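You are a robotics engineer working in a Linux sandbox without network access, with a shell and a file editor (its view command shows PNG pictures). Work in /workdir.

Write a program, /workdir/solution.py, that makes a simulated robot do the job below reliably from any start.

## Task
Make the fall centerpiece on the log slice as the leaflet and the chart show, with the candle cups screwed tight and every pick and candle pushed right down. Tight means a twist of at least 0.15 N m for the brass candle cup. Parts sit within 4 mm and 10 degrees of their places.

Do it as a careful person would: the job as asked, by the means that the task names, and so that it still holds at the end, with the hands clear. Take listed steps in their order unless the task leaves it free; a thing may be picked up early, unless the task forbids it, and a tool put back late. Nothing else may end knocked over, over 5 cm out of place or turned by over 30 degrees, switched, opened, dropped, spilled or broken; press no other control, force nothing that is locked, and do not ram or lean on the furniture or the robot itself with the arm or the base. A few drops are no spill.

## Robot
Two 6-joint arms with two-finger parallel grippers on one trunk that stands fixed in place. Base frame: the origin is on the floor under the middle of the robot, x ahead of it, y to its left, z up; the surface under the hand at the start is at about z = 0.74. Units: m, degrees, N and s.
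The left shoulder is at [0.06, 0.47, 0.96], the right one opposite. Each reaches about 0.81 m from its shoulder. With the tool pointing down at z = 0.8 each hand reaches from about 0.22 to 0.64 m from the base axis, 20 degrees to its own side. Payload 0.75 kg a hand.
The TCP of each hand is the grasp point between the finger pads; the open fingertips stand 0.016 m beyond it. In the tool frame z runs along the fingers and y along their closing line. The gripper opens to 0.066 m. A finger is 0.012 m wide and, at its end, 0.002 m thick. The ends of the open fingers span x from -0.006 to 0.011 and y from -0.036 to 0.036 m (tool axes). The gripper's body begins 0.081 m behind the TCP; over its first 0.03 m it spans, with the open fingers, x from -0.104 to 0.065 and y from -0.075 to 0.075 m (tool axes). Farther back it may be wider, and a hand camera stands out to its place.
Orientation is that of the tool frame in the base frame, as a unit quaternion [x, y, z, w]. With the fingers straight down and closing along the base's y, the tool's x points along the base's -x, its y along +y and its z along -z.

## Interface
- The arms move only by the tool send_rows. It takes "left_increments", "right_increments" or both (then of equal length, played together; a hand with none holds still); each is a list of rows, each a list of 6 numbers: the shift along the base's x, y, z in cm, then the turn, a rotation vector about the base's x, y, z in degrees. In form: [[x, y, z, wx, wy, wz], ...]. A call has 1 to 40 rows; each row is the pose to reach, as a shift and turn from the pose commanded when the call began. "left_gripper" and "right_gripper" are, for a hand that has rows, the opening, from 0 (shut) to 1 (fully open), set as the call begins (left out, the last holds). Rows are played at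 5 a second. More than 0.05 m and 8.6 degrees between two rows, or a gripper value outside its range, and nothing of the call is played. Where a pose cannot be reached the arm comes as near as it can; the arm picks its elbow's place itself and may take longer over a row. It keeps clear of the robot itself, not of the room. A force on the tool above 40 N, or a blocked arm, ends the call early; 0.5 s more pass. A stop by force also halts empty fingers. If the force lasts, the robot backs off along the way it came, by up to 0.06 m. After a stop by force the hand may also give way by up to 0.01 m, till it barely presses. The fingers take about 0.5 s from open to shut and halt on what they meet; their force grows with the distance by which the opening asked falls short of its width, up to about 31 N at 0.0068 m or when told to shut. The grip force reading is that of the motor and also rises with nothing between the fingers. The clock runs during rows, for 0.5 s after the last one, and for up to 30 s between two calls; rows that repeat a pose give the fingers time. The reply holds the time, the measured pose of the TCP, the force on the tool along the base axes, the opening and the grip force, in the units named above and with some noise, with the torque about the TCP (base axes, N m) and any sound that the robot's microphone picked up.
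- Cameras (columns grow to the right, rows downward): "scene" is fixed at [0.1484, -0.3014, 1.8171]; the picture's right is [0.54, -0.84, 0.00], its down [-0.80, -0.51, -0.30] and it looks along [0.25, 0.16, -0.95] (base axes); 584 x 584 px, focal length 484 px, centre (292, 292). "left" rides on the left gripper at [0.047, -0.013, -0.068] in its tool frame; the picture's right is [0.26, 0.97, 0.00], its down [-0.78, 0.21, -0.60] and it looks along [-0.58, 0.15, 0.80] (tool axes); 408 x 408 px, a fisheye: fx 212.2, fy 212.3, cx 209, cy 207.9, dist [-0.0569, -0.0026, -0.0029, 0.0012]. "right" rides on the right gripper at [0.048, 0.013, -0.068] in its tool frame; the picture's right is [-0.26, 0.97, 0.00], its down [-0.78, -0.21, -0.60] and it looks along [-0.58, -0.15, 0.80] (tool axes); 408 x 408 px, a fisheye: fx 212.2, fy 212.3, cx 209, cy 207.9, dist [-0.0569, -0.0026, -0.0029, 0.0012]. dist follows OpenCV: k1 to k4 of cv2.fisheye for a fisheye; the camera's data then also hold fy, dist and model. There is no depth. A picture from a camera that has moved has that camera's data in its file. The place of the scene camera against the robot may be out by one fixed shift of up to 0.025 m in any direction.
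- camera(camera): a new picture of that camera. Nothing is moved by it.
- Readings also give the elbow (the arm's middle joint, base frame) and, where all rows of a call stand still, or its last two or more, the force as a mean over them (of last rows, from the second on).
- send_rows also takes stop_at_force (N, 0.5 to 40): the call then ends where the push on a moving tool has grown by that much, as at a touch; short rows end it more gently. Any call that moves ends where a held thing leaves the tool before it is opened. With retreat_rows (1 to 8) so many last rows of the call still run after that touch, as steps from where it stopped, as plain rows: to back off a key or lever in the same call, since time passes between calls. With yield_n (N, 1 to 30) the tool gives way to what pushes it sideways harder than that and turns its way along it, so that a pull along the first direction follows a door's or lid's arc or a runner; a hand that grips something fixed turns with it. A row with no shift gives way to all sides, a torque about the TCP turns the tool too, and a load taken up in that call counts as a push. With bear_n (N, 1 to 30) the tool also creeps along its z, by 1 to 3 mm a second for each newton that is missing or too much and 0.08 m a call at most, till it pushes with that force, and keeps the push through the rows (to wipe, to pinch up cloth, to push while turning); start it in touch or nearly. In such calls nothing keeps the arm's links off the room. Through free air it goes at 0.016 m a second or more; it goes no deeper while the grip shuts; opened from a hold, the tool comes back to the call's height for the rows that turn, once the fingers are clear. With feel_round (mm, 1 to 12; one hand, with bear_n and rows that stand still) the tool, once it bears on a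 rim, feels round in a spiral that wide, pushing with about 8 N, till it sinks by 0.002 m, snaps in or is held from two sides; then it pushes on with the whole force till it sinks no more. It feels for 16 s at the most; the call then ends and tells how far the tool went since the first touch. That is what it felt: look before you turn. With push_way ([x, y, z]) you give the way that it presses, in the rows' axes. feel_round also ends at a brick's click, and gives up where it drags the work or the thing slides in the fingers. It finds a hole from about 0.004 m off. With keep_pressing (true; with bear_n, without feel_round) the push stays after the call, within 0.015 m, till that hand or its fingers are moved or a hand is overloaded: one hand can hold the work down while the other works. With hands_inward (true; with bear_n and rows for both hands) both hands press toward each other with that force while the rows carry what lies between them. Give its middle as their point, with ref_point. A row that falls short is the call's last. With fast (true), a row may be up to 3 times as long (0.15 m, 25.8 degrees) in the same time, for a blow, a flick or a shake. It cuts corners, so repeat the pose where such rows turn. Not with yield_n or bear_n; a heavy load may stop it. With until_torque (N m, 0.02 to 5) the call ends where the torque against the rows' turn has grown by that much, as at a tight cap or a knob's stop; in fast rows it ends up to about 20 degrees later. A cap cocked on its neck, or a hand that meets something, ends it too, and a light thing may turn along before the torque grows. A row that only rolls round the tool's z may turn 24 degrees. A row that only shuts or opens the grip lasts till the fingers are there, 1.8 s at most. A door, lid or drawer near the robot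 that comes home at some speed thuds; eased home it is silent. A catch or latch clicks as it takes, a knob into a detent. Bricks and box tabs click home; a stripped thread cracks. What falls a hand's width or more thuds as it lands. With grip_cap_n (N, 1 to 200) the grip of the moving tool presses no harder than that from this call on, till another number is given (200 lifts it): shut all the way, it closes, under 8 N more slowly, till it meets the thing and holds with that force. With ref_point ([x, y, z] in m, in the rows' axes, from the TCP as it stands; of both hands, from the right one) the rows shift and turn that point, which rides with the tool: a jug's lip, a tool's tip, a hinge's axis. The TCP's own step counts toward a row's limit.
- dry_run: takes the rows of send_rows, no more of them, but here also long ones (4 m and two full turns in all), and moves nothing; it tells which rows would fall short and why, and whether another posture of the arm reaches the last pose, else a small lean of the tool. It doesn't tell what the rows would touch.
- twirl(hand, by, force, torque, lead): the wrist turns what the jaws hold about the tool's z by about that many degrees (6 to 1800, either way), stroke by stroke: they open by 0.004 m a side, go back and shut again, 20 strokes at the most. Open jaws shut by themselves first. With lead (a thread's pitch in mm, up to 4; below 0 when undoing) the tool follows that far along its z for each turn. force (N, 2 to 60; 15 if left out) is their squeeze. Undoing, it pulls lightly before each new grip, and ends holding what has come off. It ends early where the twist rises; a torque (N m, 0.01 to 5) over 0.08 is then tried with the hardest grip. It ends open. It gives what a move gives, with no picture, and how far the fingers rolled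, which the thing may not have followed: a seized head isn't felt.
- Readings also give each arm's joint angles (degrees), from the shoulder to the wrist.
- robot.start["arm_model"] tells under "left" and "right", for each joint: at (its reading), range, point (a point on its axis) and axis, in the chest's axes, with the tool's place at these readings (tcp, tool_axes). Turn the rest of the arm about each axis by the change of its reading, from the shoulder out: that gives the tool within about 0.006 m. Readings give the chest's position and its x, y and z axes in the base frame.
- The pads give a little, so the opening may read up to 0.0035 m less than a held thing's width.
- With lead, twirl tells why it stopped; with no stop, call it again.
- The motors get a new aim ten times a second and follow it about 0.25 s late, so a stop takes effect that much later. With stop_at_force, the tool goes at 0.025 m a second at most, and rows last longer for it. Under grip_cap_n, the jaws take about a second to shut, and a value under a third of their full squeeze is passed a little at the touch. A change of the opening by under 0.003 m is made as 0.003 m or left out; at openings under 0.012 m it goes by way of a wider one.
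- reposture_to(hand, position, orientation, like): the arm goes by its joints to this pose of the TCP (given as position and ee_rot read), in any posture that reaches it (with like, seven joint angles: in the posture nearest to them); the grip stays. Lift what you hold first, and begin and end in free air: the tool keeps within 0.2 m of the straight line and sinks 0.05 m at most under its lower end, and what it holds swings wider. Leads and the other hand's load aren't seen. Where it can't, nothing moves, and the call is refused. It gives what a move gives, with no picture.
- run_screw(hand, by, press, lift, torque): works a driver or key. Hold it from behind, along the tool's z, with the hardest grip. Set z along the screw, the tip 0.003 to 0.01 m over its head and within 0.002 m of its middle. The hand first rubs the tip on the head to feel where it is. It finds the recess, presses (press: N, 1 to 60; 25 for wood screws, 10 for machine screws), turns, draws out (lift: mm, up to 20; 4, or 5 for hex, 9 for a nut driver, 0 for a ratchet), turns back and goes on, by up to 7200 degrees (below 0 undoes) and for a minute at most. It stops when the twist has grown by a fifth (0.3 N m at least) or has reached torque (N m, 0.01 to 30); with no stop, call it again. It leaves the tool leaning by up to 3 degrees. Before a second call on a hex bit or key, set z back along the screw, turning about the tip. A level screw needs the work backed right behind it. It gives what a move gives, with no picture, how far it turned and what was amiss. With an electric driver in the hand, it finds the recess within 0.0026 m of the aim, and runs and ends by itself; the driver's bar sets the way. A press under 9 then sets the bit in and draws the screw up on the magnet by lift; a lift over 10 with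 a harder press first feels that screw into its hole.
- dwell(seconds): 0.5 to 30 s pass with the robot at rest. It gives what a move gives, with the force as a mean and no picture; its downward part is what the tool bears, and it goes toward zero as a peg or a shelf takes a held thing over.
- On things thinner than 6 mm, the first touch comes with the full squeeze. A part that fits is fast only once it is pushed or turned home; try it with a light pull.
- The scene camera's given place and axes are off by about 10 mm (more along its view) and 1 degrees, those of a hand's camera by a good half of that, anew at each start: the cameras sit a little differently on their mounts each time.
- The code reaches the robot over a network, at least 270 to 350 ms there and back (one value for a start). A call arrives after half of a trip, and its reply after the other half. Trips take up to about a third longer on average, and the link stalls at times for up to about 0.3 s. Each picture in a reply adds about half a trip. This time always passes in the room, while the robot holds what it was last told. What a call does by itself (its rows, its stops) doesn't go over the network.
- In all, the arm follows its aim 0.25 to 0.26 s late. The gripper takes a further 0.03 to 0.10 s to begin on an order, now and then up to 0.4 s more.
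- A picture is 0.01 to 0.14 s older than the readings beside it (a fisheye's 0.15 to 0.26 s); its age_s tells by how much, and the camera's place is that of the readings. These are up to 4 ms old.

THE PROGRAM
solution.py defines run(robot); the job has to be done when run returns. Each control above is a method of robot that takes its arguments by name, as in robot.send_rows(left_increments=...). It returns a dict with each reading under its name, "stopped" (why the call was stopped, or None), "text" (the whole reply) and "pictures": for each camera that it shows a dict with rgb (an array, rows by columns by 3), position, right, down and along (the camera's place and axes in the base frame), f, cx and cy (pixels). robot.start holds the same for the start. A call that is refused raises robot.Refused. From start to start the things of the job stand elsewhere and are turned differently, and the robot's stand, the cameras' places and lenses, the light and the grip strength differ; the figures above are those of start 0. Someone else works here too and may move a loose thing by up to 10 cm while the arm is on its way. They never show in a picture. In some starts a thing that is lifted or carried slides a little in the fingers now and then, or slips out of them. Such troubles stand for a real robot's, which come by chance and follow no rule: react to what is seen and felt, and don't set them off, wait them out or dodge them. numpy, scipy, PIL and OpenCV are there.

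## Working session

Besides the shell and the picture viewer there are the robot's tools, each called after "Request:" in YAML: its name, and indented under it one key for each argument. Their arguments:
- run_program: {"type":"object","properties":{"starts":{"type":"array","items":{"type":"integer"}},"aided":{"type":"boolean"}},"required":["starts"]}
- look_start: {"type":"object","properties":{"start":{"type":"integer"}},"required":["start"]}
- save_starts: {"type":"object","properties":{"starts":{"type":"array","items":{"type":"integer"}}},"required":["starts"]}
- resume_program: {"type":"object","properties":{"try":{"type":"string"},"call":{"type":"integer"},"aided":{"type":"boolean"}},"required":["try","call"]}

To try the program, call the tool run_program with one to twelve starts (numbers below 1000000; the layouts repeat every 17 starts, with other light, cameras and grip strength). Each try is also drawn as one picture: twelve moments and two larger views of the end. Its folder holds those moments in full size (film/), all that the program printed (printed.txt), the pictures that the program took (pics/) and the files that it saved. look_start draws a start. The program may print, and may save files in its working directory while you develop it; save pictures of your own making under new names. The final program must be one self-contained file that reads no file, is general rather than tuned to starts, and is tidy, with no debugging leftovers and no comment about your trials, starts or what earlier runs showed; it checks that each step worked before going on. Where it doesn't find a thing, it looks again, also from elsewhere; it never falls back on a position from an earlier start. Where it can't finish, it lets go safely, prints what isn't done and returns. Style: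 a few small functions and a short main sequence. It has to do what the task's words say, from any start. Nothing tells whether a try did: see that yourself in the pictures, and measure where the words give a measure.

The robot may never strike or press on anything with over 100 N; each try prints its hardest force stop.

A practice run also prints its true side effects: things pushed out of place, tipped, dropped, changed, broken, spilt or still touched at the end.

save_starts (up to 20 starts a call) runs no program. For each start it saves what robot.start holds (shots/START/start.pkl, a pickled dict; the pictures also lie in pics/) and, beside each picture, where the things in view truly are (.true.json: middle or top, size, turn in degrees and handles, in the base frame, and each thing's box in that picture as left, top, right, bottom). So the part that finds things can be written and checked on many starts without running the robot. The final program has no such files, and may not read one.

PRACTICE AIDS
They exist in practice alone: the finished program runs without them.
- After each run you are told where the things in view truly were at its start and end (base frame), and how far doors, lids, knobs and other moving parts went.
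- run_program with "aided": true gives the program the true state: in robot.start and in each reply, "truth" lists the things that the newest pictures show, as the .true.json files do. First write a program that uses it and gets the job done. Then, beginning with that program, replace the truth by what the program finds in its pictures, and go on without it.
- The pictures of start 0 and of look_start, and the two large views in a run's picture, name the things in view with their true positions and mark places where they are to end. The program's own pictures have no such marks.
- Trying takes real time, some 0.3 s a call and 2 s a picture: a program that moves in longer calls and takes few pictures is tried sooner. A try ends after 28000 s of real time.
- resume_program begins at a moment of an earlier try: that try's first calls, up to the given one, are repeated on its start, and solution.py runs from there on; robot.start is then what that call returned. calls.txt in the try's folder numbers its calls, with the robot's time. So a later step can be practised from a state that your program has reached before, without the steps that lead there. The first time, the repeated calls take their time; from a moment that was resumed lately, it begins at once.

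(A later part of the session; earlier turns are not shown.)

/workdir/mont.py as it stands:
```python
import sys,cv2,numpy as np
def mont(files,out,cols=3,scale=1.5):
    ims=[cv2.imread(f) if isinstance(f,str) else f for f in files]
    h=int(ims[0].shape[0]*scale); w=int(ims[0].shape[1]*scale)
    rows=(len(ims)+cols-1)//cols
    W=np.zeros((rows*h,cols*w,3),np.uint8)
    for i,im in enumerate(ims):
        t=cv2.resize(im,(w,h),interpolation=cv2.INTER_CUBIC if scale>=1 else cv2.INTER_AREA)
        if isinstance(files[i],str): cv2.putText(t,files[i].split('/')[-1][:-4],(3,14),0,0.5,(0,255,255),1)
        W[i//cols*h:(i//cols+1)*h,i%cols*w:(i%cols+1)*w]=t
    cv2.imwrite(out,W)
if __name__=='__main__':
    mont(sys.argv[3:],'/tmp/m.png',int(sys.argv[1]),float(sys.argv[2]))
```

```bash
cd /workdir; cat src/g_plan.py src/h_handle.py
```

```text
# ---------------------------------------------------- the table, and planning

LEANS = (-35, -25, -15, -7, 0, 7, 14, 21, 27, 32, 37, 42, 50, 60)
SLANTS = (0, -10, 10, -20, 20)  # sideways, for picks
GIVE = 4  # degrees that a part may lean as it goes in
REGRIP, HALT, HOPELESS = 12, 12, 60  # costs, on a scale where a millimetre too near to something counts 1


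class Seat:
    """Where a part belongs: its mouth in the log's frame, and how deep the part's tip goes in."""

    def __init__(self, kind, mouth, depth):
        self.kind, self.mouth, self.depth = kind, np.array(mouth), depth


class Scene:
    """What is known of the table: the log, the parts, their seats, and whatever else is in the way."""

    def __init__(self, log):
        self.log, self.parts, self.bad_grasps, self.surveys = log, [], [], 0
        chart = 2 * (WHITE_ROSE, PUMPKIN, CONE, RED_ROSE, PUMPKIN, HYDRANGEA)
        seats = [Seat(kind, hole, 0.02) for kind, hole in zip((SIGN,) + chart, HOLES)]
        seats += [Seat(CUP, stud + 0.008 * UP, 0.0045) for stud in STUDS]
        seats += [Seat(CANDLE, stud + 0.033 * UP, 0.0205) for stud in STUDS]
        self.seats = sorted(seats, key=lambda seat: (KINDS.index(seat.kind), -round(seat.mouth[0], 3), seat.mouth[1]))

    def update(self, parts, relief):
        self.parts = parts
        log = self.log
        self.back = max([log[0, 3] + 0.18] + [part.centre[0] + 0.05 for part in parts])
        self.corner, self.step, heights, racks = relief
        cells = self.corner[:2] + self.step * np.moveaxis(np.indices(heights.shape), 0, -1)
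        heights = np.where(norm(cells - log[:2, 3]) < 0.185, TABLE_Z, ndimage.grey_erosion(heights, 3))
        for part in parts:
            heights[norm(cells - part.centre[:2]) < (0.055 if part.centre[2] > RACK_Z else 0.04)] = TABLE_Z
        heights[racks] = np.maximum(heights[racks], RACK_Z)
        free = TABLE_Z + self.step * np.arange(40) > (heights - 1.0 * (heights < TABLE_Z + 0.008))[..., None]
        self.room = np.float32(self.step * (ndimage.distance_transform_edt(free) - ndimage.distance_transform_edt(~free)))

    def seated(self, seat, spin=90):
        """The pose of a part in its seat."""
        return self.log @ pose(seat.mouth + (seat.kind.tip[2] - seat.depth) * UP, hand_turn(spin))

    def move_log(self, log):
        for part in self.parts:
            if part.seat:
                part.T = log @ inverse(self.log) @ part.T
        self.log = log

    def clearance(self, points, skip=None):
        """How far each set of points (the last axis but one) stays from everything."""
        x, z = points[..., 0], points[..., 2]
        cell = np.clip(np.rint((points - self.corner) / self.step).astype(int), 0, np.array(self.room.shape) - 1)
        gaps = [z - TABLE_Z + 0.005, self.room[cell[..., 0], cell[..., 1], cell[..., 2]] + 0.002,
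                np.maximum(z - LOG_Z + 0.005, norm(points[..., :2] - self.log[:2, 3]) - LOG_RADIUS),
                np.maximum(self.back + 0.47 * (z - TABLE_Z) - x, z - 1.0)]
        gap = np.min(gaps, 0)
        for part in self.parts:
            near = norm(points - part.centre) < 0.1
            if part is not skip and near.any():
                for shape in (part.kind.head, part.kind.foot):
                    gap[near] = np.minimum(gap[near], distance_to(shape, part.T, points[near]))
        return gap.min(-1)


def finger_points(opening, levels=(14, 8, 0, -10, -20, -32, -45, -62), across=3):
    """Points on the fingers, in the tool's frame; the opening and the levels along z are in mm."""
    z, half_width, thickness = (-45, -20, 0, 8, 14), (27, 18, 10, 9, 7), (28, 20, 10, 4, 2)
    return np.vstack([block(np.linspace(-1, 1, across) * np.interp(level, z, half_width),
                            side * (opening / 2 + np.linspace(0, np.interp(level, z, thickness), across - 1)), level)
                      for level in levels for side in (-1, 1)])


@lru_cache(maxsize=None)
def hand_points(*openings):
    """Points on the hand, in the tool's frame, with the fingers at these openings in mm."""
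    rail = block((-22, 0, 22), np.linspace(-78, 78, 10), (-100, -78))
    cameras = block((30, 48, 65), np.linspace(-32, 32, 5), (-100, -85, -70))
    mount = block(np.linspace(-115, -40, 5), (-30, -10, 10, 30), (-140, -98))
    bracket = block(-38, (-30, -10, 10, 30), -83)
    wrist = solid(*[(z, 40) for z in (-125, -160, -200)])[::2]
    return np.vstack([finger_points(opening) for opening in openings] + [rail, cameras, mount, bracket, wrist])


def opening_for(kind, hold, spare=0):
    """The opening, in mm, that a part held so takes up, and some to spare."""
    return min(round(1000 * np.ptp(apply(hold, kind.head)[:, 1])) + spare, 66)


def gap_to_trunk(arm, q, opening):
    """How much nearer the robot would let this hand come to its own platform and to the shoulder's foot."""
    q = q - joint_error(q, arm.model)
    x, y, z = apply(forward(arm.hand, q + sag(arm.hand, q)), hand_points(opening)).T
    beyond = np.c_[np.r_[x - 0.166, np.hypot(x - 0.06, abs(y) - 0.47) - 0.088], np.r_[z - 0.824, z - 0.9]]
    return (norm(np.maximum(beyond, 0)) + np.minimum(beyond.max(1), 0)).min() - 0.013


def awkwardness(arm, T, rise, opening=66):
    """The cost of a posture from which the hand has to rise; infinite beyond reach."""
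    q = reach(arm.hand, T)
    if q is None or reach(arm.hand, shifted(T, rise * UP)) is None:
        return np.inf
    lean = angle(T[:3, 2], -UP)
    strain = np.maximum(0, [50, 32, -100, -160] - np.degrees([q[2], q[4], -abs(q[3]), -abs(q[5])])) @ [0.25, 0.3, 0.1, 0.3]
    if T[0, 3] < 0.34:
        strain += crowding(gap_to_trunk(arm, q, opening))
    return strain + 0.1 * lean + 0.01 * max(0, lean - 25) ** 2


def crowding(gap):
    """The cost of coming this near to something."""
    return np.maximum(0, 9 - 1000 * gap) + 4 * np.maximum(0, 2 - 1000 * gap)


def pose_costs(scene, arm, part, poses, holds, spare, rise):
    """The cost of each pose for a hand that holds the part so, or opens round it."""
    openings = [(opening_for(part.kind, hold, spare), opening_for(part.kind, hold)) for hold in holds]
    costs = np.array([awkwardness(arm, T, rise, wide) for T, (wide, _) in zip(poses, openings)])
    fit = np.flatnonzero(np.isfinite(costs))
    if len(fit):
        points = [apply(poses[i], hand_points(*openings[i])) for i in fit]
        costs[fit] += crowding(scene.clearance(np.array(points), part))
    return costs


def gap_round(kind, hold, opening, way=UP):
    """How near the hand comes to a part as it slides over it along `way`, a direction in the tool's axes."""
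    points = np.vstack([hand_points(opening) - back * way for back in (0, 0.01)])
    return min(distance_to(shape, hold, points).min() for shape in (kind.head, kind.foot))


def way_out(T):
    """The way by which the fingers slide off what is between them: upward, in their own plane."""
    return unit(UP - T[2, 1] * T[:3, 1])


def slants(kind):
    return [turn([np.radians(slant), 0, 0]) for slant in (SLANTS if kind.is_pick else [0])]


def grasps(scene, arm, part):
    """Ways to grip a part where it is, the best first: (cost, the tool's pose)."""
    kind = part.kind
    first = heading_of(part.T[:3, 0] if part.tilt < 8 else part.axis)
    point = part.centre + [0.004 * (part.centre[0] < 0.21), 0, kind.grip_above]
    point[2] = max(point[2], apply(part.T, kind.body)[:, 2].min() + 0.02)
    slides = (0, -0.004, 0.0065, 0.016) if part.fallen_cup else (0,)  # it may lie against something
    poses = [pose(point + slide * part.axis * [1, 1, 0], hand_turn(first + heading, lean) @ slant) for slide in slides
             for heading in range(0, 360, 90 if kind is SIGN else 15) for lean in LEANS
             for slant in slants(kind)[:5 if part.tilt < 8 else 1]]
    holds = [inverse(T) @ part.T for T in poses]
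    costs = pose_costs(scene, arm, part, poses, holds, 18, 0.04)
    for i in np.flatnonzero(costs < HOPELESS):
        T, hold = poses[i], holds[i]
        askew = min(hold[1, 2] ** 2, 1.02 - hold[1, 2] ** 2 if part.fallen_cup else 1)
        costs[i] += (20 if kind.is_pick else 600) * askew + 6 * (opening_for(kind, hold) > 55) + 250 * norm(T[:3, 3] - point)
        costs[i] += crowding(gap_round(kind, hold, opening_for(kind, hold, 18), -way_out(T) @ T[:3, :3]) + 0.004)
        costs[i] += 10 * sum(norm(bad[:3, 3] - part.centre) < 0.02 and angle(T[:3, 0], bad[:3, 0]) < 25
                             for bad in scene.bad_grasps)
    return [(costs[i], poses[i]) for i in np.argsort(costs) if costs[i] < HOPELESS]


def placing(scene, arm, part, hold, seat, give=0):
    """The best way to seat a part that is held so, if need be with a lean of `give` degrees: (cost, the tool's pose)."""
    tip = part.kind.tip
    leans = [np.zeros(3)] + (list(np.radians(give) * directions(12)) if give else [])
    upright = [scene.seated(seat, spin) for spin in ([90] if part.kind is SIGN else range(0, 360, 10))]
    poses = [T @ pose(tip, turn(lean)) @ pose(-tip) @ inverse(hold) for lean in leans for T in upright]
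    costs = pose_costs(scene, arm, part, poses, [hold] * len(poses), 8, seat.depth + 0.02)
    costs[len(upright):] += give
    return costs.min() + 20 * hold[1, 2] ** 2, poses[costs.argmin()]


def upright_holds(kind):
    return [inverse(pose([0, 0, -kind.grip_above], rot_z(spin) @ rot_y(-np.radians(lean)) @ slant))
            for lean in LEANS for slant in slants(kind) for spin in ((0, np.pi) if kind is SIGN else (0,))]


def best_hold(scene, arm, part, seat):
    """The hold from which a part is best seated: (cost, hold)."""
    return min(((placing(scene, arm, part, hold, seat)[0], hold) for hold in upright_holds(part.kind)),
               key=lambda option: option[0])


def plan_move(scene, arm, part, seat):
    """The best grasp for taking a part to a seat with one arm, regripped on the way if need be: (cost, pose)."""
    options = grasps(scene, arm, part)
    if not options:
        return np.inf, None
    least = best_hold(scene, arm, part, seat)[0]
    best, known = (options[0][0] + least + REGRIP + HOPELESS * (part.kind in (CUP, CANDLE)), options[0][1]), {}
    for cost, T in options:
        if cost + least >= best[0]:
            break
        hold = inverse(T) @ part.T
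        key = tuple(np.rint(20 * hold[:3, 1:3] if part.kind is SIGN else 20 * hold[:3, 2]).ravel())
        if key not in known:
            known[key] = placing(scene, arm, part, hold, seat)[0]
        if cost + known[key] < best[0]:
            best = (cost + known[key], T)
    return best


def halts(scene, seat):
    """Free places on the log where one hand can leave a part for the other."""
    if seat.kind is CUP:
        return [Seat(CUP, point, 0.0) for point in ring(0.09, [-90, -45, 0, 45, 90])]
    alike = [s for s in scene.seats if s.kind is seat.kind or s.kind.is_pick and seat.kind.is_pick]
    return [Seat(seat.kind, s.mouth, s.depth) for s in alike if s is not seat
            and all(norm(part.centre - scene.seated(s)[:3, 3]) > 0.03 for part in scene.parts if part.kind is not CUP)]


def plan(scene, arms, part, seat):
    """Which arm takes a part next, by what grasp and where to: to its seat, or to a halt on the way."""
    options = [plan_move(scene, arm, part, seat) + (arm, seat) for arm in arms]
    near, far = sorted(arms, key=lambda arm: norm(part.centre - shoulder(arm.hand)))
    if min(option[0] for option in options) > HALT:
        def remoteness(halt):
            return max(norm(scene.seated(halt)[:3, 3] - shoulder(arm.hand)) for arm in arms)

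        for halt in sorted(halts(scene, seat), key=remoteness)[:3]:
            cost, grasp = plan_move(scene, near, part, halt)
            now, part.T = part.T, scene.seated(halt)
            onward = min(plan_move(scene, arm, part, seat)[0] for arm in (far, near))
            part.T = now
            options.append((cost + HALT + onward, grasp, near, halt))
    cost, grasp, arm, goal = min(options, key=lambda option: option[0])
    if cost > 2 * HOPELESS:
        raise Trouble("no way to take the %s to its place" % part.kind.name)
    note("plan", part.kind.name, arm.hand, "halt" * (goal is not seat), np.round([o[0] for o in options], 1))
    return arm, grasp, goal
# ------------------------------------------------- taking and holding parts

def sight_holes(scene, view, point):
    """Corrects the log's pose by the open holes in a picture, chiefly by those near a point. False if it shows none."""
    spots = apply(inverse(scene.log), view.on_level(dark_spots(view), LOG_Z))
    filled = [part.seat.mouth for part in scene.parts if part.seat]
    pairs = [(hole, spot) for hole in HOLES for spot in spots
             if norm(spot - hole) < 0.03 and all(norm(mouth - hole) > 0.01 for mouth in filled)]
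    holes, spots = np.reshape(pairs, (-1, 2, 3)).transpose(1, 0, 2)
    gaps = cdist(spots - holes, spots - holes)
    votes = (gaps < 0.005).sum(1) - norm(spots - holes) / 0.014
    if votes.max(initial=0) <= 0:
        return False
    holes, spots = (points[gaps[votes.argmax()] < 0.01] for points in (holes, spots))
    trust = 1 / (0.0003 + 0.01 * norm(holes - point))[:, None]
    x = least_squares(lambda x: np.r_[(trust * (holes @ rot_z(x[2]).T + np.r_[x[:2], 0] - spots)).ravel(), x * [100, 100, 30]],
                      np.zeros(3), loss="soft_l1").x
    note("  holes", cdist(holes, HOLES).argmin(1), (1000 * x).round(1))
    scene.move_log(scene.log @ pose(np.r_[x[:2], 0], rot_z(x[2])))
    return True


def travel(scene, arm, T, load=(), **options):
    """Goes up, over and down to a pose, or as near as it can; `load`: points of what the hand holds."""
    cloud = np.vstack([hand_points(round(1000 * arm.width)), np.reshape(load, (-1, 3))])
    top = height = max(apply(part.T, part.kind.head)[:, 2].max() for part in scene.parts) + 0.02

    def raised(T, height):
        q = within_reach(arm, T, T[2, 3] + height - apply(T, cloud)[:, 2].min())
        if q is None:
            raise Trouble("the way is out of reach")
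        return q

    for _ in range(4):
        start, end = raised(arm.tool, height), raised(T, height)
        dip = top - min(apply(forward(arm.hand, q), cloud)[:, 2].min() for q in np.linspace(start, end, 12))
        if dip < 0.005:
            break
        height += dip
    moved = np.abs(start - arm.joints).max() < 0.01 or arm.line(forward(arm.hand, start), step=0.02)
    if not (moved and arm.swing(end, **options) and arm.line(forward(arm.hand, raised(T, 0)), step=0.015, rest=3)):
        raise Trouble("the arm was stopped on its way")


def displacement(part, view):
    """How far a picture shows a part to be from where it is thought, level; None if it isn't there."""
    kind = part.kind
    hidden = CANDLE_END if kind is CANDLE else None
    T, likeness = fit_solids([Patch(view, part.centre, 0.07 if kind is CANDLE else 0.045)],
                             [(kind.colour, kind.head, hidden)], part.T)
    sight = unit(T[:3, 3] - view.T[:3, 3])
    ways = [unit(np.cross(sight, part.axis))] if kind is CANDLE else across(sight)
    change = sum(way * (way @ (T[:3, 3] - part.centre)) for way in ways)
    note("  there: likeness %.2f change" % likeness, (1000 * change).round(1))
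    return change * [1, 1, 0] if likeness > 0.4 and norm(change) < 0.008 else None


def is_there(scene, arm, part):
    """Whether a part that was just let go is seen in its place, from where the hand is or else from farther off."""
    if displacement(part, arm.look()) is not None:
        return True
    poses = [camera_pose(arm, part.centre, heading, 35, 0, 0.27, (-0.1, 0, 1)) for heading in (0, 35, -35, 180, 145, -145)]
    travel(scene, arm, min(poses, key=lambda T: awkwardness(arm, T, 0)))
    return displacement(part, arm.look()) is not None


def reach_for(scene, arm, part, grasp):
    """Brings the open fingers down round a part, after a last look at it; gives its pose in the tool's frame."""
    hold, out = inverse(grasp) @ part.T, way_out(grasp)
    scene.bad_grasps.append(grasp)  # till it has proved good
    park(arm.other)
    travel(scene, arm, shifted(grasp, 0.075 * out), opening=opening_for(part.kind, hold, 18) / 1000, grip_cap_n=200)
    view = arm.look()
    if part.seat:
        sight_holes(scene, view, part.seat.mouth)
    change = displacement(part, view)
    if change is None:
        raise Trouble("the %s is not where it was" % part.kind.name)
    part.T = shifted(part.T, change)
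    grasp = part.T @ inverse(hold)
    arm.line(shifted(grasp, 0.04 * out))
    arm.line(shifted(grasp, 0.008 * out), step=0.006, stop_at_force=12)
    if arm.lower(np.zeros(3), grasp[:3, 3], force=8) > grasp[2, 3] + 0.004:
        st(arm, "  met")
        raise Trouble("the fingers met something beside the %s" % part.kind.name)
    scene.bad_grasps.pop()
    return inverse(arm.tool) @ part.T


def take(scene, arm, part, grasp):
    """Grips a part and lifts it out; one that lies loose is gripped lightly, so that it keeps its shape."""
    hold = reach_for(scene, arm, part, grasp)
    st(arm, "  at part")
    arm.grip(0, part.kind.squeeze * (0.5 if part.tilt > 50 else 1))
    st(arm, "  gripped")
    part.arm, part.hold, part.seat = arm, shifted(hold, [0, -hold[1, 3], 0]), None
    free = arm.line(shifted(arm.tool, 0.04 * UP), step=0.005, stop_at_force=25)
    st(arm, "  lifted")
    note("  pre", (1e3 * hold[:3, 3]).round(1), hold[:3, 2].round(3))
    if not free or not holding(arm, part.kind):
        scene.bad_grasps.append(grasp)
        part.arm = None
        raise Trouble("the %s did not come up with the hand" % part.kind.name)


def holding(arm, kind):
    return arm.width > (0.002 if kind is SIGN else 0.008)


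def check_held(part):
    if not holding(part.arm, part.kind):
        part.arm = None
        raise Trouble("the %s is not in the fingers" % part.kind.name)


def measure(scene, part):
    """Shows a held part to the other hand's camera from all round, to learn just how it is held."""
    arm, watcher, kind = part.arm, part.arm.other, part.kind
    foot = apply(part.hold, kind.tip - [0, 0, 0.01])
    places = [at_station(arm, roll * np.sign(arm.joints[5]), foot) for roll in (140, 70, 0, -70, -140)]
    park(watcher)
    travel(scene, arm, backed(places[0], 0.08), apply(part.hold, kind.body))
    check_held(part)
    watcher.swing(backward(watcher.hand, at_station(watcher, None, [0.02, 0, 0.075])), rest=3, opening=0.066)
    background, patches = watcher.look(), []
    for T in places:
        arm.swing(backward(arm.hand, T), rest=3)
        check_held(part)
        patch, empty = (Patch(view, foot, 0.055 if kind is CANDLE else 0.038, arm.tool, 72)
                        for view in (watcher.look(), background))
        patch.leave_out(empty, [kind.foot_colour, kind.colour] if kind is SIGN else [kind.foot_colour])
        patches.append(patch)
    keep(patches, kind, part.hold)
    part.hold = fit_hold(patches, kind, part.hold)


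def fit_hold(patches, kind, hold):
    """The pose in the hand that the patches show; the one assumed so far if they don't show it well."""
    start, turns = hold, (5, 5, 0)
    pieces = {CUP: [("brass", kind.body, None)],
              SIGN: [("wood", kind.foot, kind.head), ("slate", kind.head, kind.foot)],
              CANDLE: [("brass", kind.foot, solid((0, 13), (25, 13)))]}.get(kind)
    if kind.is_pick:
        ways = directions(3000)
        way, _ = stem_direction(patches, kind, hold[:3, 3], ways[angle(ways, hold[:3, 2]) < 60])
        start, turns = pointed(hold, way), (15, 15, 0)
        pieces = [("green", kind.foot, np.vstack([1.1 * kind.head, solid((1000 * kind.tip[2] - 19, 9))]))]
    fitted, likeness = fit_solids(patches, pieces, start, turns, (0.003, 0.0015, 0.0008), shift=0.005, slack=0.003)
    note("  hold: likeness %.2f centre" % likeness, (1000 * fitted[:3, 3]).round(1), "tip", (1000 * apply(fitted, kind.tip)).round(1), "axis", fitted[:3, 2].round(3))
    return fitted if likeness > 0.3 else hold


def let_go(part):
    arm, part.arm = part.arm, None
    arm.grip(opening_for(part.kind, part.hold, 8) / 1000)
    arm.line(shifted(arm.tool, 0.04 * way_out(arm.tool)), step=0.006)


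def take_fallen(scene, arms, cup):
    """Takes up a cup that lies or stands on its head, aslant if it can, so that it can be set down more upright."""
    options = [(cost + np.interp(angle(T[:3, 2], cup.axis), (42, 52, 132, 142), (0, 30, 30, 60)), arm, T)
               for arm in arms for cost, T in grasps(scene, arm, cup)]
    if not options:
        raise Trouble("a fallen candle cup is out of reach")
    _, arm, grasp = min(options, key=lambda option: option[0])
    note("fallen", arm.hand, _, cup.tilt, grasp[:3, 2] @ cup.axis)
    take(scene, arm, cup, grasp)


def set_down(scene, part):
    """Leaves a held part on a free spot of the table, on its foot if the hold allows.
    If not, a cup is laid so that the next grip can stand it up."""
    if part.kind is CANDLE:
        measure(scene, part)
    arm, axis, body = part.arm, part.hold[:3, 2], apply(part.hold, part.kind.body)
    laid = part.kind is CUP and 52 < angle(axis, UP) < 142
    down = unit(UP - axis[2] * axis) if laid else axis if angle(axis, UP) <= 52 else UP
    height = TABLE_Z + max((body @ down).max(), 0.02)
    spots = scene.log[:3, 3] * [1, 1, 0] + block(np.arange(-90, 90, 25), SIDE[arm.hand] * np.arange(200, 540, 25), 0)
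    room = scene.clearance(spots[:, None] + solid((790, 0), (790, 35), (790, 60)), part)
    poses = [pose(spot + height * UP, hand_turn(heading) @ align(down, UP + 1e-6))
             for spot in spots for heading in range(0, 360, 45)]
    following = [pose(T[:3, 3], hand_turn(heading_of(T[:3, :3] @ axis), 42)) for T in poses]
    costs = sum(pose_costs(scene, arm, part, option, [part.hold] * len(poses), 8, 0.06)
                for option in (poses, following)[:1 + laid])
    T = poses[np.argmin(costs - 1000 * np.repeat(room, 8))]
    note("set down", laid, np.min(costs), costs[np.argmin(costs - 1000 * np.repeat(room, 8))], T[:3, 3], T[:3, 2])
    park(arm.other)
    travel(scene, arm, shifted(T, 0.025 * UP), body)
    arm.lower(np.zeros(3), T[:3, 3] - 0.01 * UP, force=4)
    st(arm, "  down")
    let_go(part)
```

```bash
cd /workdir; cat src/i_regrip.py src/j_insert.py src/k_main.py
```

```text
# ------------------------------------------- turning a part, from hand to hand

def stem_holds(kind):
    """Holds on the end of a part's stem, from below and aslant."""
    turns = [rot_z(np.radians(spin)) @ rot_y(np.radians(180 - slant))
             for spin in range(0, 360, 180 if kind is SIGN else 20) for slant in (-80, -65, -50, -35, 35, 50, 65, 80)]
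    return [inverse(pose(kind.tip - [0, 0, 0.007 + kind.foot[:, 1].max() / 2] - 0.009 * R[:, 2], R)) for R in turns]


def gap_between(hold, openings, other_hold, other_opening):
    """How near two hands come to each other on one part, while the first goes through these openings."""
    relative = hold @ inverse(other_hold)
    fingers = [np.vstack([finger_points(width, range(14, -30, -4), 5) for width in widths])
               for widths in (openings, [other_opening])]
    body, other_body = hand_points(max(openings)), hand_points(other_opening)
    return min(cdist(fingers[0], apply(relative, fingers[1])).min(),
               cdist(body[body[:, 2] < -0.04], apply(relative, other_body)).min() - 0.02)


def meetings(kind, giver, hold, openings, wanted, taker_opening):
    """Ways to pass a part to the other hand in one of the wanted holds, the best first:
    (cost, the giver's pose, the taker's hold)."""
    options, over = [], np.array([0, -SIDE[giver.hand], 0])
    for other in wanted:
        a, b = hold[2, :3], other[2, :3]
        if not 100 < angle(a, b) < 155:
            continue
        R = np.c_[over, -UP, np.cross(over, -UP)] @ np.array([unit(a - b), unit(a + b), unit(np.cross(a, b))])
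        for yaw in (0, 0.3, -0.3):
            T = pose(STATION - 0.05 * UP, rot_z(yaw) @ R)
            if all(reach(arm.hand, backed(T @ inverse(h), by)) is not None
                   for arm, h in ((giver, hold), (giver.other, other)) for by in (0, 0.09)):
                cost = crowding(gap_between(hold, openings, other, taker_opening)) + 0.05 * abs(angle(a, b) - 115)
                cost += crowding(gap_round(kind, other, taker_opening) + 0.004)
                cost += 3 * (1 - (hold[1, :3] @ other[1, :3]) ** 2)  # a soft part is best squeezed one way by both
                options.append((cost, T @ inverse(hold), other))
                break
    return sorted(options, key=lambda option: option[0])


def hand_over(part, place, wanted, opening):
    """The other hand takes the part in the wanted hold, and the first lets go and draws back.
    False if its fingers did not come upon it; the first then keeps the part."""
    giver, taker, squeeze = part.arm, part.arm.other, part.kind.squeeze
    taker.line(backed(taker.tool, 0.05))
    giver.swing(backward(giver.hand, place), rest=3)
    grasp = giver.tool @ part.hold @ inverse(wanted)
    arrived = taker.swing(backward(taker.hand, backed(grasp, 0.09)), opening=opening / 1000, grip_cap_n=200) and \
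        taker.line(backed(grasp, 0.025), step=0.008) and taker.line(grasp, step=0.003, rest=2) and taker.line(grasp, rest=2)
    st(taker, "  taker off %s" % (1000 * (inverse(grasp) @ taker.tool)[:3, 3]).round(1))
    if not arrived or not 0.0007 < taker.grip(0, squeeze) < opening / 1000 - 0.01:
        st(taker, "  taker missed")
        taker.grip(opening / 1000)
        taker.line(backed(taker.tool, 0.08))
        return False
    st(taker, "  taker shut")
    giver.grip(0, 4)  # a soft part takes its new shape while both hands still have it
    taker.grip(0, squeeze)
    st(taker, "  settled giver %.4f" % giver.width)
    hold = inverse(taker.tool) @ giver.tool @ part.hold
    giver.grip(min(giver.width + 0.018, 0.066))
    part.arm, part.hold = taker, hold
    giver.line(backed(giver.tool, 0.08), step=0.006)
    if taker.width < 0.0007:
        part.arm = None
        raise Trouble("the %s fell between the hands" % part.kind.name)
    return True


def regrip(part, hold):
    """Changes the hold on a part: the other hand has it by the stem meanwhile."""
    arm, kind = part.arm, part.kind
    narrow = round(2000 * kind.foot[:, 1].max()) + 14
    before, after = np.minimum(1000 * arm.width + np.array([0, 12, 28]), 66), opening_for(kind, hold, 18)
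    wanted = [hold @ pose([0, 0, 0], rot_z(spin)) for spin in np.radians([0] if kind is SIGN else range(0, 360, 20))]
    options = [(first[0] + second[0], first, second)
               for first in meetings(kind, arm, part.hold, before, stem_holds(kind), narrow)[:8]
               for second in meetings(kind, arm.other, first[2], [narrow], wanted, after)[:1]]
    if not options:
        raise Trouble("the %s can't be turned in the hands" % kind.name)
    _, first, second = min(options, key=lambda option: option[0])
    note("  regrip", first[0], second[0])
    if hand_over(part, *first[1:], narrow) and not hand_over(part, *second[1:], after):
        raise Trouble("the %s could not be passed from hand to hand" % kind.name)
# ------------------------------------------------------------- seating parts

POKES = ring(0.001 * np.sqrt(np.arange(11))[:, None], 137.5 * np.arange(11))


def sight_seat(scene, part, seat):
    """Corrects the log's pose by a look at the seat from the hand that holds the part."""
    view = part.arm.look()
    if seat.kind is not CANDLE:
        return sight_holes(scene, view, seat.mouth)
    cup = scene.log @ pose(seat.mouth * [1, 1, 0] + CUP.tip[2] * UP, hand_turn(0))
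    candle = apply(inverse(cup) @ part.arm.tool @ part.hold, 1.1 * CANDLE.body)
    T, likeness = fit_solids([Patch(view, cup[:3, 3], 0.035, count=64)], [("gold", CUP.head, candle)], cup,
                             shift=(0.005, 0.005, 0), edges=(0.003, 0.001))
    note("  cup", likeness, 1000 * (T - cup)[:3, 3])
    if likeness > 0.4:
        scene.move_log(shifted(scene.log, T[:3, 3] - cup[:3, 3]))
    return likeness > 0.4


def enter(arm, tip, mouth, pokes):
    """Lets the tip down at these places round a mouth, till it sinks well below the rim."""
    rim = mouth[2] - 0.003
    for offset in pokes:
        low = arm.lower(tip, mouth + offset - 0.012 * UP)
        st(arm, "  poke %s" % (1000 * (apply(arm.tool, tip) - mouth)).round(1))
        if not rim - 0.003 < low < mouth[2] + 0.009:
            return low < rim
        rim = max(rim, low)
        arm.line(shifted(arm.tool, (rim + 0.008 - low) * UP), step=0.004)
    return False


def insert(scene, part, seat, attempt):
    """Puts a held part into its seat and pushes it right down. False if it didn't go in; it is then lifted clear."""
    arm, kind, tip = part.arm, part.kind, apply(part.hold, part.kind.tip)
    in_log = inverse(scene.log) @ placing(scene, arm, part, part.hold, seat, GIVE)[1]
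    T = scene.log @ in_log
    aside = 0.022 * unit(T[:3, 0] * [1, 1, 0]) * (part.hold[0, 2] < 0.3) + 0.012 * level(137.5 * attempt) * (attempt > 0)
    park(arm.other)
    travel(scene, arm, shifted(T, (seat.depth + 0.04) * UP - aside), apply(part.hold, kind.body))
    check_held(part)
    if not sight_seat(scene, part, seat):
        note("  unseen")
        return False
    T, mouth, pokes = scene.log @ in_log, apply(scene.log, seat.mouth), POKES @ rot_z(attempt)
    if kind is CUP:  # it sinks so little that the stud's top is felt first, to compare
        pokes = np.vstack([0.005 * T[:3, 1] * [1, 1, 0], pokes])
    near = all(arm.line(shifted(T, (seat.depth + gap) * UP), step=0.005, stop_at_force=14) for gap in (0.02, 0.012))
    if near and (seat.depth == 0 or enter(arm, tip, mouth, pokes)):
        low = arm.lower(tip, np.r_[apply(arm.tool, tip)[:2], mouth[2] - seat.depth - 0.008], force=kind.push)
        st(arm, "  pushed %s" % (1000 * (apply(arm.tool, tip) - mouth)).round(1))
        check_held(part)
        if -0.0045 < low - mouth[2] + seat.depth < 0.0065:  # any deeper, it has moved in the fingers
            return True
    arm.line(shifted(arm.tool, 0.035 * UP), step=0.005)
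    return False


def move(scene, part, arm, grasp, seat):
    """Takes a part, learns how it is held, turns it in the hands if need be, and leaves it in a seat."""
    take(scene, arm, part, grasp)
    least, better = best_hold(scene, arm, part, seat)
    for attempt in range(6):
        measure(scene, part)
        cost = placing(scene, arm, part, part.hold, seat, GIVE)[0]
        note("  cost %.1f least %.1f" % (cost, least))
        if cost > least + REGRIP * (1 + attempt):
            regrip(part, better)
        elif insert(scene, part, seat, attempt):
            part.T = scene.seated(seat)
            let_go(part)
            if not is_there(scene, arm, part):
                raise Trouble("the %s did not stay in its place" % part.kind.name)
            part.seat = seat
            return
    raise Trouble("the %s does not go into its place" % part.kind.name)


# ------------------------------------------------------------- screwing cups

TIGHT = 0.18  # N m as the wrist reads it, its own friction included
STRIDE = 6  # degrees a row


def best_stroke(scene, arms, cup):
    """The arm, and the tool's axes with which it turns a cup clockwise, as far as it can in one grip."""
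    options = []
    for arm in arms:
        for lean in LEANS[2:-3]:
            poses = [pose(cup.centre, hand_turn(heading, lean)) for heading in range(360, -360, -STRIDE)]
            costs = pose_costs(scene, arm, cup, poses, [inverse(T) @ cup.T for T in poses], 14, 0.03)
            first = 0
            for i, T in enumerate(poses):
                if costs[i] > 10:
                    first = i + 1
                elif i > first and np.abs(backward(arm.hand, T) - backward(arm.hand, poses[i - 1])).max() > 0.3:
                    first = i
                elif 4 < i - first < 40:
                    options.append((costs[first:i + 1].max() + 40 / (i - first), arm, poses[first:i + 1]))
    if not options:
        raise Trouble("no hand can turn the candle cup")
    _, arm, poses = min(options, key=lambda option: option[0])
    note("  screw", arm.hand, len(poses), angle(poses[0][:3, 2], -UP))
    return arm, [T[:3, :3] for T in poses]


def begin_stroke(scene, arms, cup):
    """Brings a hand round a cup; gives the arm, and its joint angles along a stroke just above that place."""
    arm, turns = best_stroke(scene, arms, cup)
    reach_for(scene, arm, cup, pose(cup.centre, turns[0]))
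    path = [backward(arm.hand, pose(cup.centre + 0.005 * UP, R)) for R in turns]
    if any(q is None for q in path):
        raise Trouble("the candle cup is out of reach")
    return arm, np.array(path)


def grip_cup(arm):
    arm.grip(0)
    st(arm, "  grip")
    if not holding(arm, CUP):
        raise Trouble("the candle cup is not in the fingers")


def release_cup(arm):
    arm.play([arm.at_rest] * 2)
    arm.grip(0.042)


def twist(arm):
    """The torque that the hand puts on what it holds, clockwise as seen from the wrist."""
    return -np.dot(arm.reply[arm.hand + "_ft_torque"], arm.tool[:3, 2])


def run_down(scene, arms, cup):
    """Turns a cup down its stud, stroke by stroke, till the twist rises. False if it only spins."""
    arm, path = begin_stroke(scene, arms, cup)
    for _ in range(0, 1800, STRIDE * len(path)):
        grip_cup(arm)
        free = arm.follow(arm.joints + path - path[0], push=3, until_torque=0.12) and twist(arm) < TIGHT
        row = max(1, norm(path - arm.joints).argmin())
        st(arm, "  stroke to %d twist %.2f" % (_ // len(path) * (len(path) - 1) + STRIDE * row, twist(arm)))
        release_cup(arm)
        if not free:
            cup.T = shifted(cup.T, UP * (LOG_Z + CUP.tip[2] - cup.centre[2]))
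            return True
        arm.follow([arm.joints, *path[row::-1]])
        arm.lower(np.zeros(3), cup.centre, force=8)
    return False


def is_tight(scene, arms, cup):
    """Twists a cup slowly with the hardest grip, and tells whether it holds against the twist that is asked for."""
    arm, path = begin_stroke(scene, arms, cup)
    grip_cup(arm)
    creep, held = arm.joints - path[0] + np.linspace(path[:-1], path[1:], 4, False, axis=1).reshape(-1, 6)[:40], 0
    for step in zip(creep, creep[1:]):
        arm.follow(step)
        held += twist(arm) > TIGHT
        note("  creep %.2f" % twist(arm))
        if held == 3:
            break
    release_cup(arm)
    arm.line(shifted(arm.tool, 0.04 * UP), step=0.006)
    return held == 3


def screw(scene, arms, cup):
    """Screws a cup tight. One that only spins is not on the thread, and counts as loose again."""
    for _ in range(3):
        if not run_down(scene, arms, cup):
            cup.seat = None
            return
        if is_tight(scene, arms, cup):
            return
    raise Trouble("the candle cup does not get tight")
# ------------------------------------------------------------ the whole job

def survey(scene, arms):
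    """Looks over the whole table: finds the parts that are not yet in their seats, and what is in the way."""
    views, aside = [], 0.03 * level(137.5 * scene.surveys) * (scene.surveys > 0)
    scene.surveys += 1
    for arm in arms:
        park(arm.other)
        views += sweep(arm, shifted(scene.log, aside))
    follow_log(scene, views)
    parts = [part for part in scene.parts if part.seat]
    found = [part for kind in KINDS for part in spot_parts(views, scene.log, kind)]
    for part in sorted(found, key=lambda part: -part.likeness):
        if sum(p.kind is part.kind for p in parts) < part.kind.count and not any(overlap(part, p) for p in parts):
            part.seat = seat_of(scene, part)
            parts.append(part)
    scene.update(parts, relief(views, scene.log))
    saved(scene, arms, views)


def follow_log(scene, views):
    """Takes up the log's new place if its holes show that it has been moved."""
    found = [search_log(view, scene.log) + (view,) for view in good_views(views, scene.log[:3, 3], 5)]
    log, holes, _, view = max(found, key=lambda match: len(match[1]))
    note("  log", len(holes), None if log is None else 1000 * (flat(log) - scene.log)[:2, 3])
    if len(holes) >= 5 and norm(apply(flat(log), HOLES) - apply(scene.log, HOLES)).max() > 0.006:
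        scene.move_log(flat(log))
    sight_holes(scene, view, np.zeros(3))


def seat_of(scene, part):
    """The seat that a part is found to sit in, if any."""
    for seat in scene.seats:
        off = np.abs(part.centre - scene.seated(seat)[:3, 3])
        if seat.kind is part.kind and (off < (0.008 if part.kind.is_pick else 0.012)).all():
            part.T = scene.seated(seat)
            return seat
    return None


def overlap(a, b):
    return min(distance_to(shape, b.T, a.centre) for shape in (b.kind.head, b.kind.foot)) < 0.006


def part_for(scene, seat):
    """The part for a seat: one that is on the log already, or else its share from right to left."""
    parts = [part for part in scene.parts if part.kind is seat.kind and (part.seat is seat or part.seat not in scene.seats)]
    if not parts:
        raise Trouble("a %s is not to be seen" % seat.kind.name)
    on_log = [part for part in parts if norm((part.centre - scene.log[:3, 3])[:2]) < LOG_RADIUS]
    if on_log:
        return min(on_log, key=lambda part: norm(part.centre - scene.seated(seat)[:3, 3]))
    seats = [s for s in scene.seats if s.kind is seat.kind and all(part.seat is not s for part in scene.parts)]
    rank = sum(s.mouth[1] < seat.mouth[1] for s in seats)
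    return sorted(parts, key=lambda part: part.centre[1])[min(rank, len(parts) - 1)]


def free_hands(scene, arms):
    """Lays down whatever is held and draws both arms back."""
    for part in scene.parts:
        if part.arm and part.arm.width > 0.0007:
            set_down(scene, part)
        part.arm = None
    for arm in arms:
        if arm.tool[2, 3] < 0.9:
            arm.grip(arm.width + 0.008)
        park(arm)


def fill(scene, arms, seat):
    """Gets a part into this seat; after any trouble it looks the table over and begins again."""
    lost = not scene.parts
    for _ in range(10):
        try:
            if lost:
                free_hands(scene, arms)
                survey(scene, arms)
                lost = False
            part = part_for(scene, seat)
            if part.fallen_cup:
                take_fallen(scene, arms, part)
                raise Trouble("a candle cup has to be stood up")
            if part.seat is not seat:
                move(scene, part, *plan(scene, arms, part, seat))
            if part.seat is seat and part.kind is CUP:
                screw(scene, arms, part)
            if part.seat is seat:
                done(scene, arms, part)
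                return
        except Trouble as trouble:
            print("Looking again, as %s." % trouble)
            note("TROUBLE", trouble)
            scene.parts = [part for part in scene.parts if part.seat is not seat]
            lost = True
    raise Trouble("a %s could not be put in its place" % seat.kind.name)


def run(robot):
    arms = right, left = Arm(robot, "right"), Arm(robot, "left")
    right.other, left.other = left, right
    scene = Scene(np.eye(4))
    to_do = list(scene.seats)
    try:
        try:
            scene.log = calibrate(arms)
            while to_do:
                fill(scene, arms, to_do[0])
                to_do.pop(0)
        finally:
            free_hands(scene, arms)
    except Trouble as trouble:
        print("Stopped, as %s." % trouble)
    print("Not done: %s." % ", ".join(seat.kind.name for seat in to_do) if to_do else "The centerpiece is done.")
```

```bash
cd /workdir; cat /tmp/ld.py; echo ----; cat /tmp/pl.py; echo ----; cat /tmp/s5.py; echo ---; cat build.py; echo ---; cat dev/hd.py; ls runs/049_start171 runs/049_start171/pics; cat solution.py
```

```text
import sys,glob,types; sys.path.insert(0,'/workdir/dev')
from kit import *
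import kit
def offline(run,n):
    d=pickle.load(open('runs/%s/snap%04d.pkl'%(run,n),'rb')); K={k.name:k for k in KINDS}
    sc=Scene(d['log']); sc.bad_grasps=d['bad']; sc.corner,sc.step,room,sc.back=d['room']; sc.room=room.astype(np.float32)
    for nm,T,l,s in d['parts']:
        p=Part(K[nm],T,l); p.seat=None if s is None else sc.seats[s] if isinstance(s,int) else Seat(K[nm],*s); sc.parts.append(p)
    arms=[]
    for h,(m,w,aim) in zip(('right','left'),d['arms']):
        a=Arm.__new__(Arm); a.hand,a.model,a.white,a.aim=h,m,w,aim; arms.append(a)
    arms[0].other,arms[1].other=arms[1],arms[0]
    return sc,arms
----
import glob,json,os,sys,numpy as np
def pics(run):
    fs=sorted(glob.glob('/workdir/runs/%s/pics/*.png'%run),key=lambda f:int(os.path.basename(f).split('_')[0]))
    return [(f,json.load(open(f[:-3]+'json'))) for f in fs]
----
exec(open('/tmp/ld.py').read())
import os
kit.NOTE[0]=open('/dev/null','w')
def layout(run):
    n=int(sorted(glob.glob('runs/%s/views*.pkl'%run))[0][-8:-4]); sc,arms=offline(run,n); views=load_views('runs/%s/views%04d.pkl'%(run,n))
    sc.parts=[]; kit.sweep=lambda arm,log:[v for v in views if v.arm.hand==arm.hand]; kit.park=lambda a:None; kit.saved=lambda *a:None
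    survey(sc,arms); return sc,arms
def whole(run):
    sc,arms=layout(run); out='%2s: n%d'%(run.split('start')[1],len(sc.parts)); t=time.process_time()
    for seat in sc.seats:
        part=part_for(sc,seat)
        while part.seat is not seat:
            try: arm,g,goal=plan(sc,arms,part,seat)
            except Trouble as e: out+=' !!%s'%e; part.T,part.seat=sc.seated(seat),seat; break
            hold=inverse(g)@part.T
            c=placing(sc,arm,part,hold,goal)[0]; l=best_hold(sc,arm,part,goal)[0]; gc=[c_ for c_,T in grasps(sc,arm,part) if np.allclose(T,g)][0]
            if gc+c>8 or goal is not seat or abs(hold[1,2])>0.1: out+=' %s%s%s g%d L%d p%d%s%s'%(seat.kind.name[-4:].strip(),arm.hand[0].upper(),'h'*(goal is not seat),gc,angle(g[:3,2],-UP),min(c,99),'/%d'%l*bool(c>l+12),' s%d'%np.degrees(np.arcsin(hold[1,2]))*bool(abs(hold[1,2])>0.1))+','
            part.T,part.seat=sc.seated(goal),goal
    print(out,'cpu %d'%(time.process_time()-t),flush=True)
if __name__=='__main__':
    for r in sys.argv[1:]: whole(r)
---
"""python3 build.py debug|final -> solution.py"""
import sys,glob,re,ast
src='\n\n'.join(open(f).read().rstrip('\n')+'\n' for f in sorted(glob.glob('/workdir/src/*.py')))
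if sys.argv[1]=='debug':
    kit=open('/workdir/dev/kit.py').read()
    want={'note','Tap','extra','st','save_views','tru','trus','keep','snapshot','saved','done'}
    body='\n'.join(ast.get_source_segment(kit,n) for n in ast.parse(kit).body if getattr(n,'name',None) in want)
    src+='\n\nimport pickle,time,traceback\nnp.set_printoptions(precision=4,suppress=True,linewidth=170)\nNOTE=[None];KEPT=[];OFFSET=[0]\n'+body+'''
_run=run
def run(robot):
    robot=Tap(robot)
    try: _run(robot)
    except Exception: note(traceback.format_exc()); print('EXC',traceback.format_exc()[-200:])
    finally: robot.save()
'''
else:
    src=''.join(l for l in src.splitlines(True) if not re.match(r'\s*(if .*: )?(note|st|keep|saved|done)\(',l))
open(sys.argv[2] if len(sys.argv)>2 else '/workdir/solution.py','w').write(src); ast.parse(src); print(len(src.splitlines()),'lines')
---
import sys; sys.path.insert(0,'/workdir/dev')
from ed import sub
A,B,C,D,V,F,G,H,I,J,K=['/workdir/src/'+n for n in 'a_geometry.py b_arm.py c_log.py d_parts.py e_vision.py f_survey.py g_plan.py h_handle.py i_regrip.py j_insert.py k_main.py'.split()]
def between(p,a,b,new):
    s=open(p).read(); i=s.index(a); j=len(s) if b is None else s.index(b,i); open(p,'w').write(s[:i]+new+s[j:])
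runs/049_start171:
calls.txt
film
film.png
log.pkl
notes.txt
pics
printed.txt
solution.py

runs/049_start171/pics:
000_left.json
000_left.png
000_right.json
000_right.png
000_scene.json
000_scene.png
004_right.json
004_right.png
006_right.json
006_right.png
009_right.json
009_right.png
011_right.json
011_right.png
014_right.json
014_right.png
016_right.json
016_right.png
import os
_s=int(os.getcwd().split('start')[-1])
exec(compile(open('/tmp/debug_045.py' if _s<185 else '/tmp/debug_046.py').read(),'dbg','exec'))
```

```bash
cd /workdir; cat dev/kit.py | head -150; cat runs/049_start171/notes.txt | tail -20; python3 mont.py 3 1 runs/049_start171/pics/0{04,06,09,11,14,16}_right.png
```

```text
"""development glue: loads the source parts, records every call"""
import glob,pickle,time,numpy as np
np.set_printoptions(precision=4,suppress=True,linewidth=170)
NOTE=[None]
def note(*a):
    if NOTE[0] is None: print(*a)
    else: print(*a,file=NOTE[0],flush=True)
for _f in sorted(glob.glob('/workdir/src/*.py')): exec(compile(open(_f).read(),_f,'exec'))
class Tap:
    def __init__(s,robot):
        s._r=robot; s.start=robot.start; s.Refused=robot.Refused; s.n=0; s.log=[]; s.truth=robot.start.get('truth'); NOTE[0]=open('notes.txt','w')
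    def __getattr__(s,name):
        def f(**k):
            r=getattr(s._r,name)(**k); s.n+=name!='dry_run' or 1
            if r.get('stopped'): note('   [%d stopped: %s]'%(s.n,r['stopped']))
            s.log.append((name,k,{a:b for a,b in r.items() if a!='pictures'}))
            if r.get('truth'): s.truth=r['truth']
            return r
        return f
    def save(s): pickle.dump((s.start,s.log),open('log.pkl','wb'))
def make_arms(robot):
    L,R=Arm(robot,'left'),Arm(robot,'right'); L.other,R.other=R,L; return L,R
def extra(r):
    return ' | '.join(l for l in r['text'].split('\n') if not l.startswith(('left_','right_','chest','time_s','left joints','right joints')))
def resume(robot,path):
    robot=Tap(robot); L,R=make_arms(robot); s=pickle.load(open(path,'rb')); L.model,R.model=s[:2]
    return robot,L,R,s[2]
def snap(arm,name):
    v=arm.look(); cv2.imwrite(name+'.png',v.rgb[...,::-1]); return v
def st(arm,tag='',pt=(0,0,0)):
    note(tag,'p',(apply(arm.tool,pt)*1e3).round(1),'tilt %.1f'%angle(arm.tool[:3,2],-UP),'F',arm.force,'Tq',arm.reply[arm.hand+'_ft_torque'],'w',arm.width,arm.reply[arm.hand+'_grip_force'],extra(arm.reply))
def save_views(views,path):
    pickle.dump([dict(hand=v.arm.hand,white=v.arm.white,hands=v.hands,q=v.q,rgb=v.rgb,focal=v.focal,centre=v.centre,dist=v.dist,tool=v.tool,T=v.T,told=v.told) for v in views],open(path,'wb'))
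def load_views(path):
    import types
    out=[]; arms={}
    for d in pickle.load(open(path,'rb')):
        v=View.__new__(View); v.__dict__.update(d); out.append(v)
        v.arm=arms.setdefault(d['hand'],types.SimpleNamespace(hand=d['hand'],white=d.get('white')))
        if 'hands' not in d: v.hands=[(v.tool,0.066)]
    for a in arms.values():
        if a.white is None: a.white=table_grey(np.vstack([v.rgb[clear_pixels(v)>0][::23] for v in out if v.arm is a]))
    return out
def ortho(v,x0,x1,y0,y1,z,res=0.001):
    xs=np.arange(x1,x0,-res); ys=np.arange(y1,y0,-res)
    P=np.zeros((len(xs),len(ys),3)); P[...,0]=xs[:,None]; P[...,1]=ys[None]; P[...,2]=z
    px=v.project(P).astype(np.float32)
    return cv2.remap(v.rgb,px[...,0],px[...,1],cv2.INTER_CUBIC)[...,::-1].copy()
def crop(v,p,half=0.04,n=300,up=UP):
    d=unit(p-v.T[:3,3]); a=np.cross(d,up)
    if norm(a)<0.2: a=np.cross(d,[1,0,0])
    a=unit(a); b=np.cross(d,a); s=np.linspace(-half,half,n)
    P=p+s[None,:,None]*a+s[:,None,None]*b
    px=v.project(P).astype(np.float32)
    return cv2.remap(v.rgb,px[...,0],px[...,1],cv2.INTER_CUBIC)[...,::-1].copy()
def sheet(ims,cols,path='/tmp/m.png'):
    ims=list(ims)+[np.zeros_like(ims[0])]*(-len(ims)%cols)
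    cv2.imwrite(path,np.vstack([np.hstack(ims[i:i+cols]) for i in range(0,len(ims),cols)]))
KK=np.array([73,285,244,40,70,8.])
def cmdq(arm,q,n=3,**o):
    A,B=forward(arm.hand,arm.aim),forward(arm.hand,q); row=np.r_[100*(B[:3,3]-A[:3,3]),np.degrees(turn_vector(B[:3,:3]@A[:3,:3].T))]
    r=arm.rows([row/2]+[row]*n,**o); arm.aim=q; return r
def tru(robot,name,near):
    c=[t for t in robot.truth if name in t['name']]
    if not c: return None
    t=min(c,key=lambda t:norm(np.array(t['centre'])-near))
    return t if norm(np.array(t['centre'])-near)<0.05 else None
def trus(robot,name,near):
    t=tru(robot,name,near); return None if t is None else (t['centre'],t['tilt'],t['foot_top_z'])
SURVEYS=sorted(glob.glob('/workdir/runs/024_start*'))+['/workdir/runs/023_start%d'%i for i in (0,1,2,7)]
def run_truth(run):
    import os
    if os.path.exists(run+'/truth.pkl'): return pickle.load(open(run+'/truth.pkl','rb'))
    start,lg=pickle.load(open(run+'/log.pkl','rb')); out=[]
    for r in [start]+[c[2] for c in lg]:
        for t in r.get('truth') or []:
            if not any(u['name']==t['name'] and norm(np.subtract(u['centre'],t['centre']))<0.01 for u in out): out.append(t)
    pickle.dump(out,open(run+'/truth.pkl','wb')); return out
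KEPT=[]
def keep(patches,kind,hold):
    KEPT.append(1); pickle.dump(([p.__dict__ for p in patches],kind.name,hold),open('patch%02d.pkl'%len(KEPT),'wb'))
def load_patches(path):
    ps,n,hold=pickle.load(open(path,'rb')); out=[]
    for d in ps: p=Patch.__new__(Patch); p.__dict__.update(d); out.append(p)
    return out,{k.name:k for k in KINDS}[n],hold
def patch_image(p,shapes=(),n=200):
    t=p.tones.reshape(p.count,p.count,4); c=np.dstack([1-t[...,0]-t[...,1],t[...,1],t[...,0]])*3*t[...,2:3]*130
    c=c*(0.6+0.4*p.clear.reshape(p.count,p.count,1)); im=cv2.resize(c.clip(0,255).astype(np.uint8),(n,n),interpolation=cv2.INTER_CUBIC)
    for P in shapes:
        uv=((p.flat(P)+p.half)/p.step+0.5)*n/p.count-0.5; cv2.polylines(im,[(cv2.convexHull(np.float32(uv))*16).astype(np.int32)],True,(255,0,255),1,cv2.LINE_AA,4)
    return im
def resume_scene(robot,run):
    robot,L,R,log=resume(robot,run+'/state.pkl'); vs=load_views(run+'/views.pkl')
    for a in (L,R): a.white=[v for v in vs if v.arm.hand==a.hand][0].arm.white
    return robot,L,R,old_scene(run)
def old_scene(run):
    K={k.name:k for k in KINDS}; ps,r=pickle.load(open(run+'/parts.pkl','rb'))
    sc=Scene(pickle.load(open(run+'/state.pkl','rb'))[2]); sc.update([Part(K[n],T,l) for n,T,l in ps],r); return sc
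RELIEF=[None]
def snapshot(scene,arms):
    n=arms[0].robot.n+OFFSET[0]
    seat=lambda s: None if s is None else scene.seats.index(s) if s in scene.seats else (s.mouth,s.depth)
    pickle.dump(dict(arms=[(a.model,a.white,a.aim) for a in arms],log=scene.log,bad=scene.bad_grasps,room=(scene.corner,scene.step,scene.room.astype(np.float16),scene.back),
        parts=[(p.kind.name,p.T,p.likeness,seat(p.seat)) for p in scene.parts]),open('snap%04d.pkl'%n,'wb'))
    note('SNAP',n,'t=%.0f cpu=%.0f'%(arms[0].reply['time_s'],time.process_time()))
OFFSET=[0]
def restore(robot,path):
    d=pickle.load(open(path,'rb')); OFFSET[0]=int(path[-8:-4]); L,R=make_arms(robot); K={k.name:k for k in KINDS}
    for a,(m,w,aim) in zip((R,L),d['arms']): a.model,a.white,a.aim=m,w,aim
    sc=Scene(d['log']); sc.bad_grasps=d['bad']; sc.corner,sc.step,room,sc.back=d['room']; sc.room=room.astype(np.float32)
    for n,T,l,s in d['parts']:
        p=Part(K[n],T,l); p.seat=None if s is None else sc.seats[s] if isinstance(s,int) else Seat(K[n],*s); sc.parts.append(p)
    return sc,(R,L)
def saved(scene,arms,views):
    save_views(views,'views%04d.pkl'%(arms[0].robot.n+OFFSET[0]))
    note('survey',' '.join('%s%s:%d(%d,%d,%d)t%d'%(p.kind.name[:3],'*'*bool(p.seat),100*p.likeness,*(1000*p.centre),p.tilt) for p in scene.parts)); snapshot(scene,arms)
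def done(scene,arms,part):
    r=arms[0].robot
    note('  DONE',part.kind.name,(1000*part.centre).round(),trus(r,part.kind.name.split()[-1],part.centre) if r.truth else ''); snapshot(scene,arms)
Traceback (most recent call last):
  File "dbg", line 1813, in run
  File "dbg", line 1754, in run
  File "dbg", line 545, in calibrate
  File "dbg", line 485, in find_log
  File "dbg", line 325, in swing
TypeError: unsupported operand type(s) for -: 'NoneType' and 'float'
```

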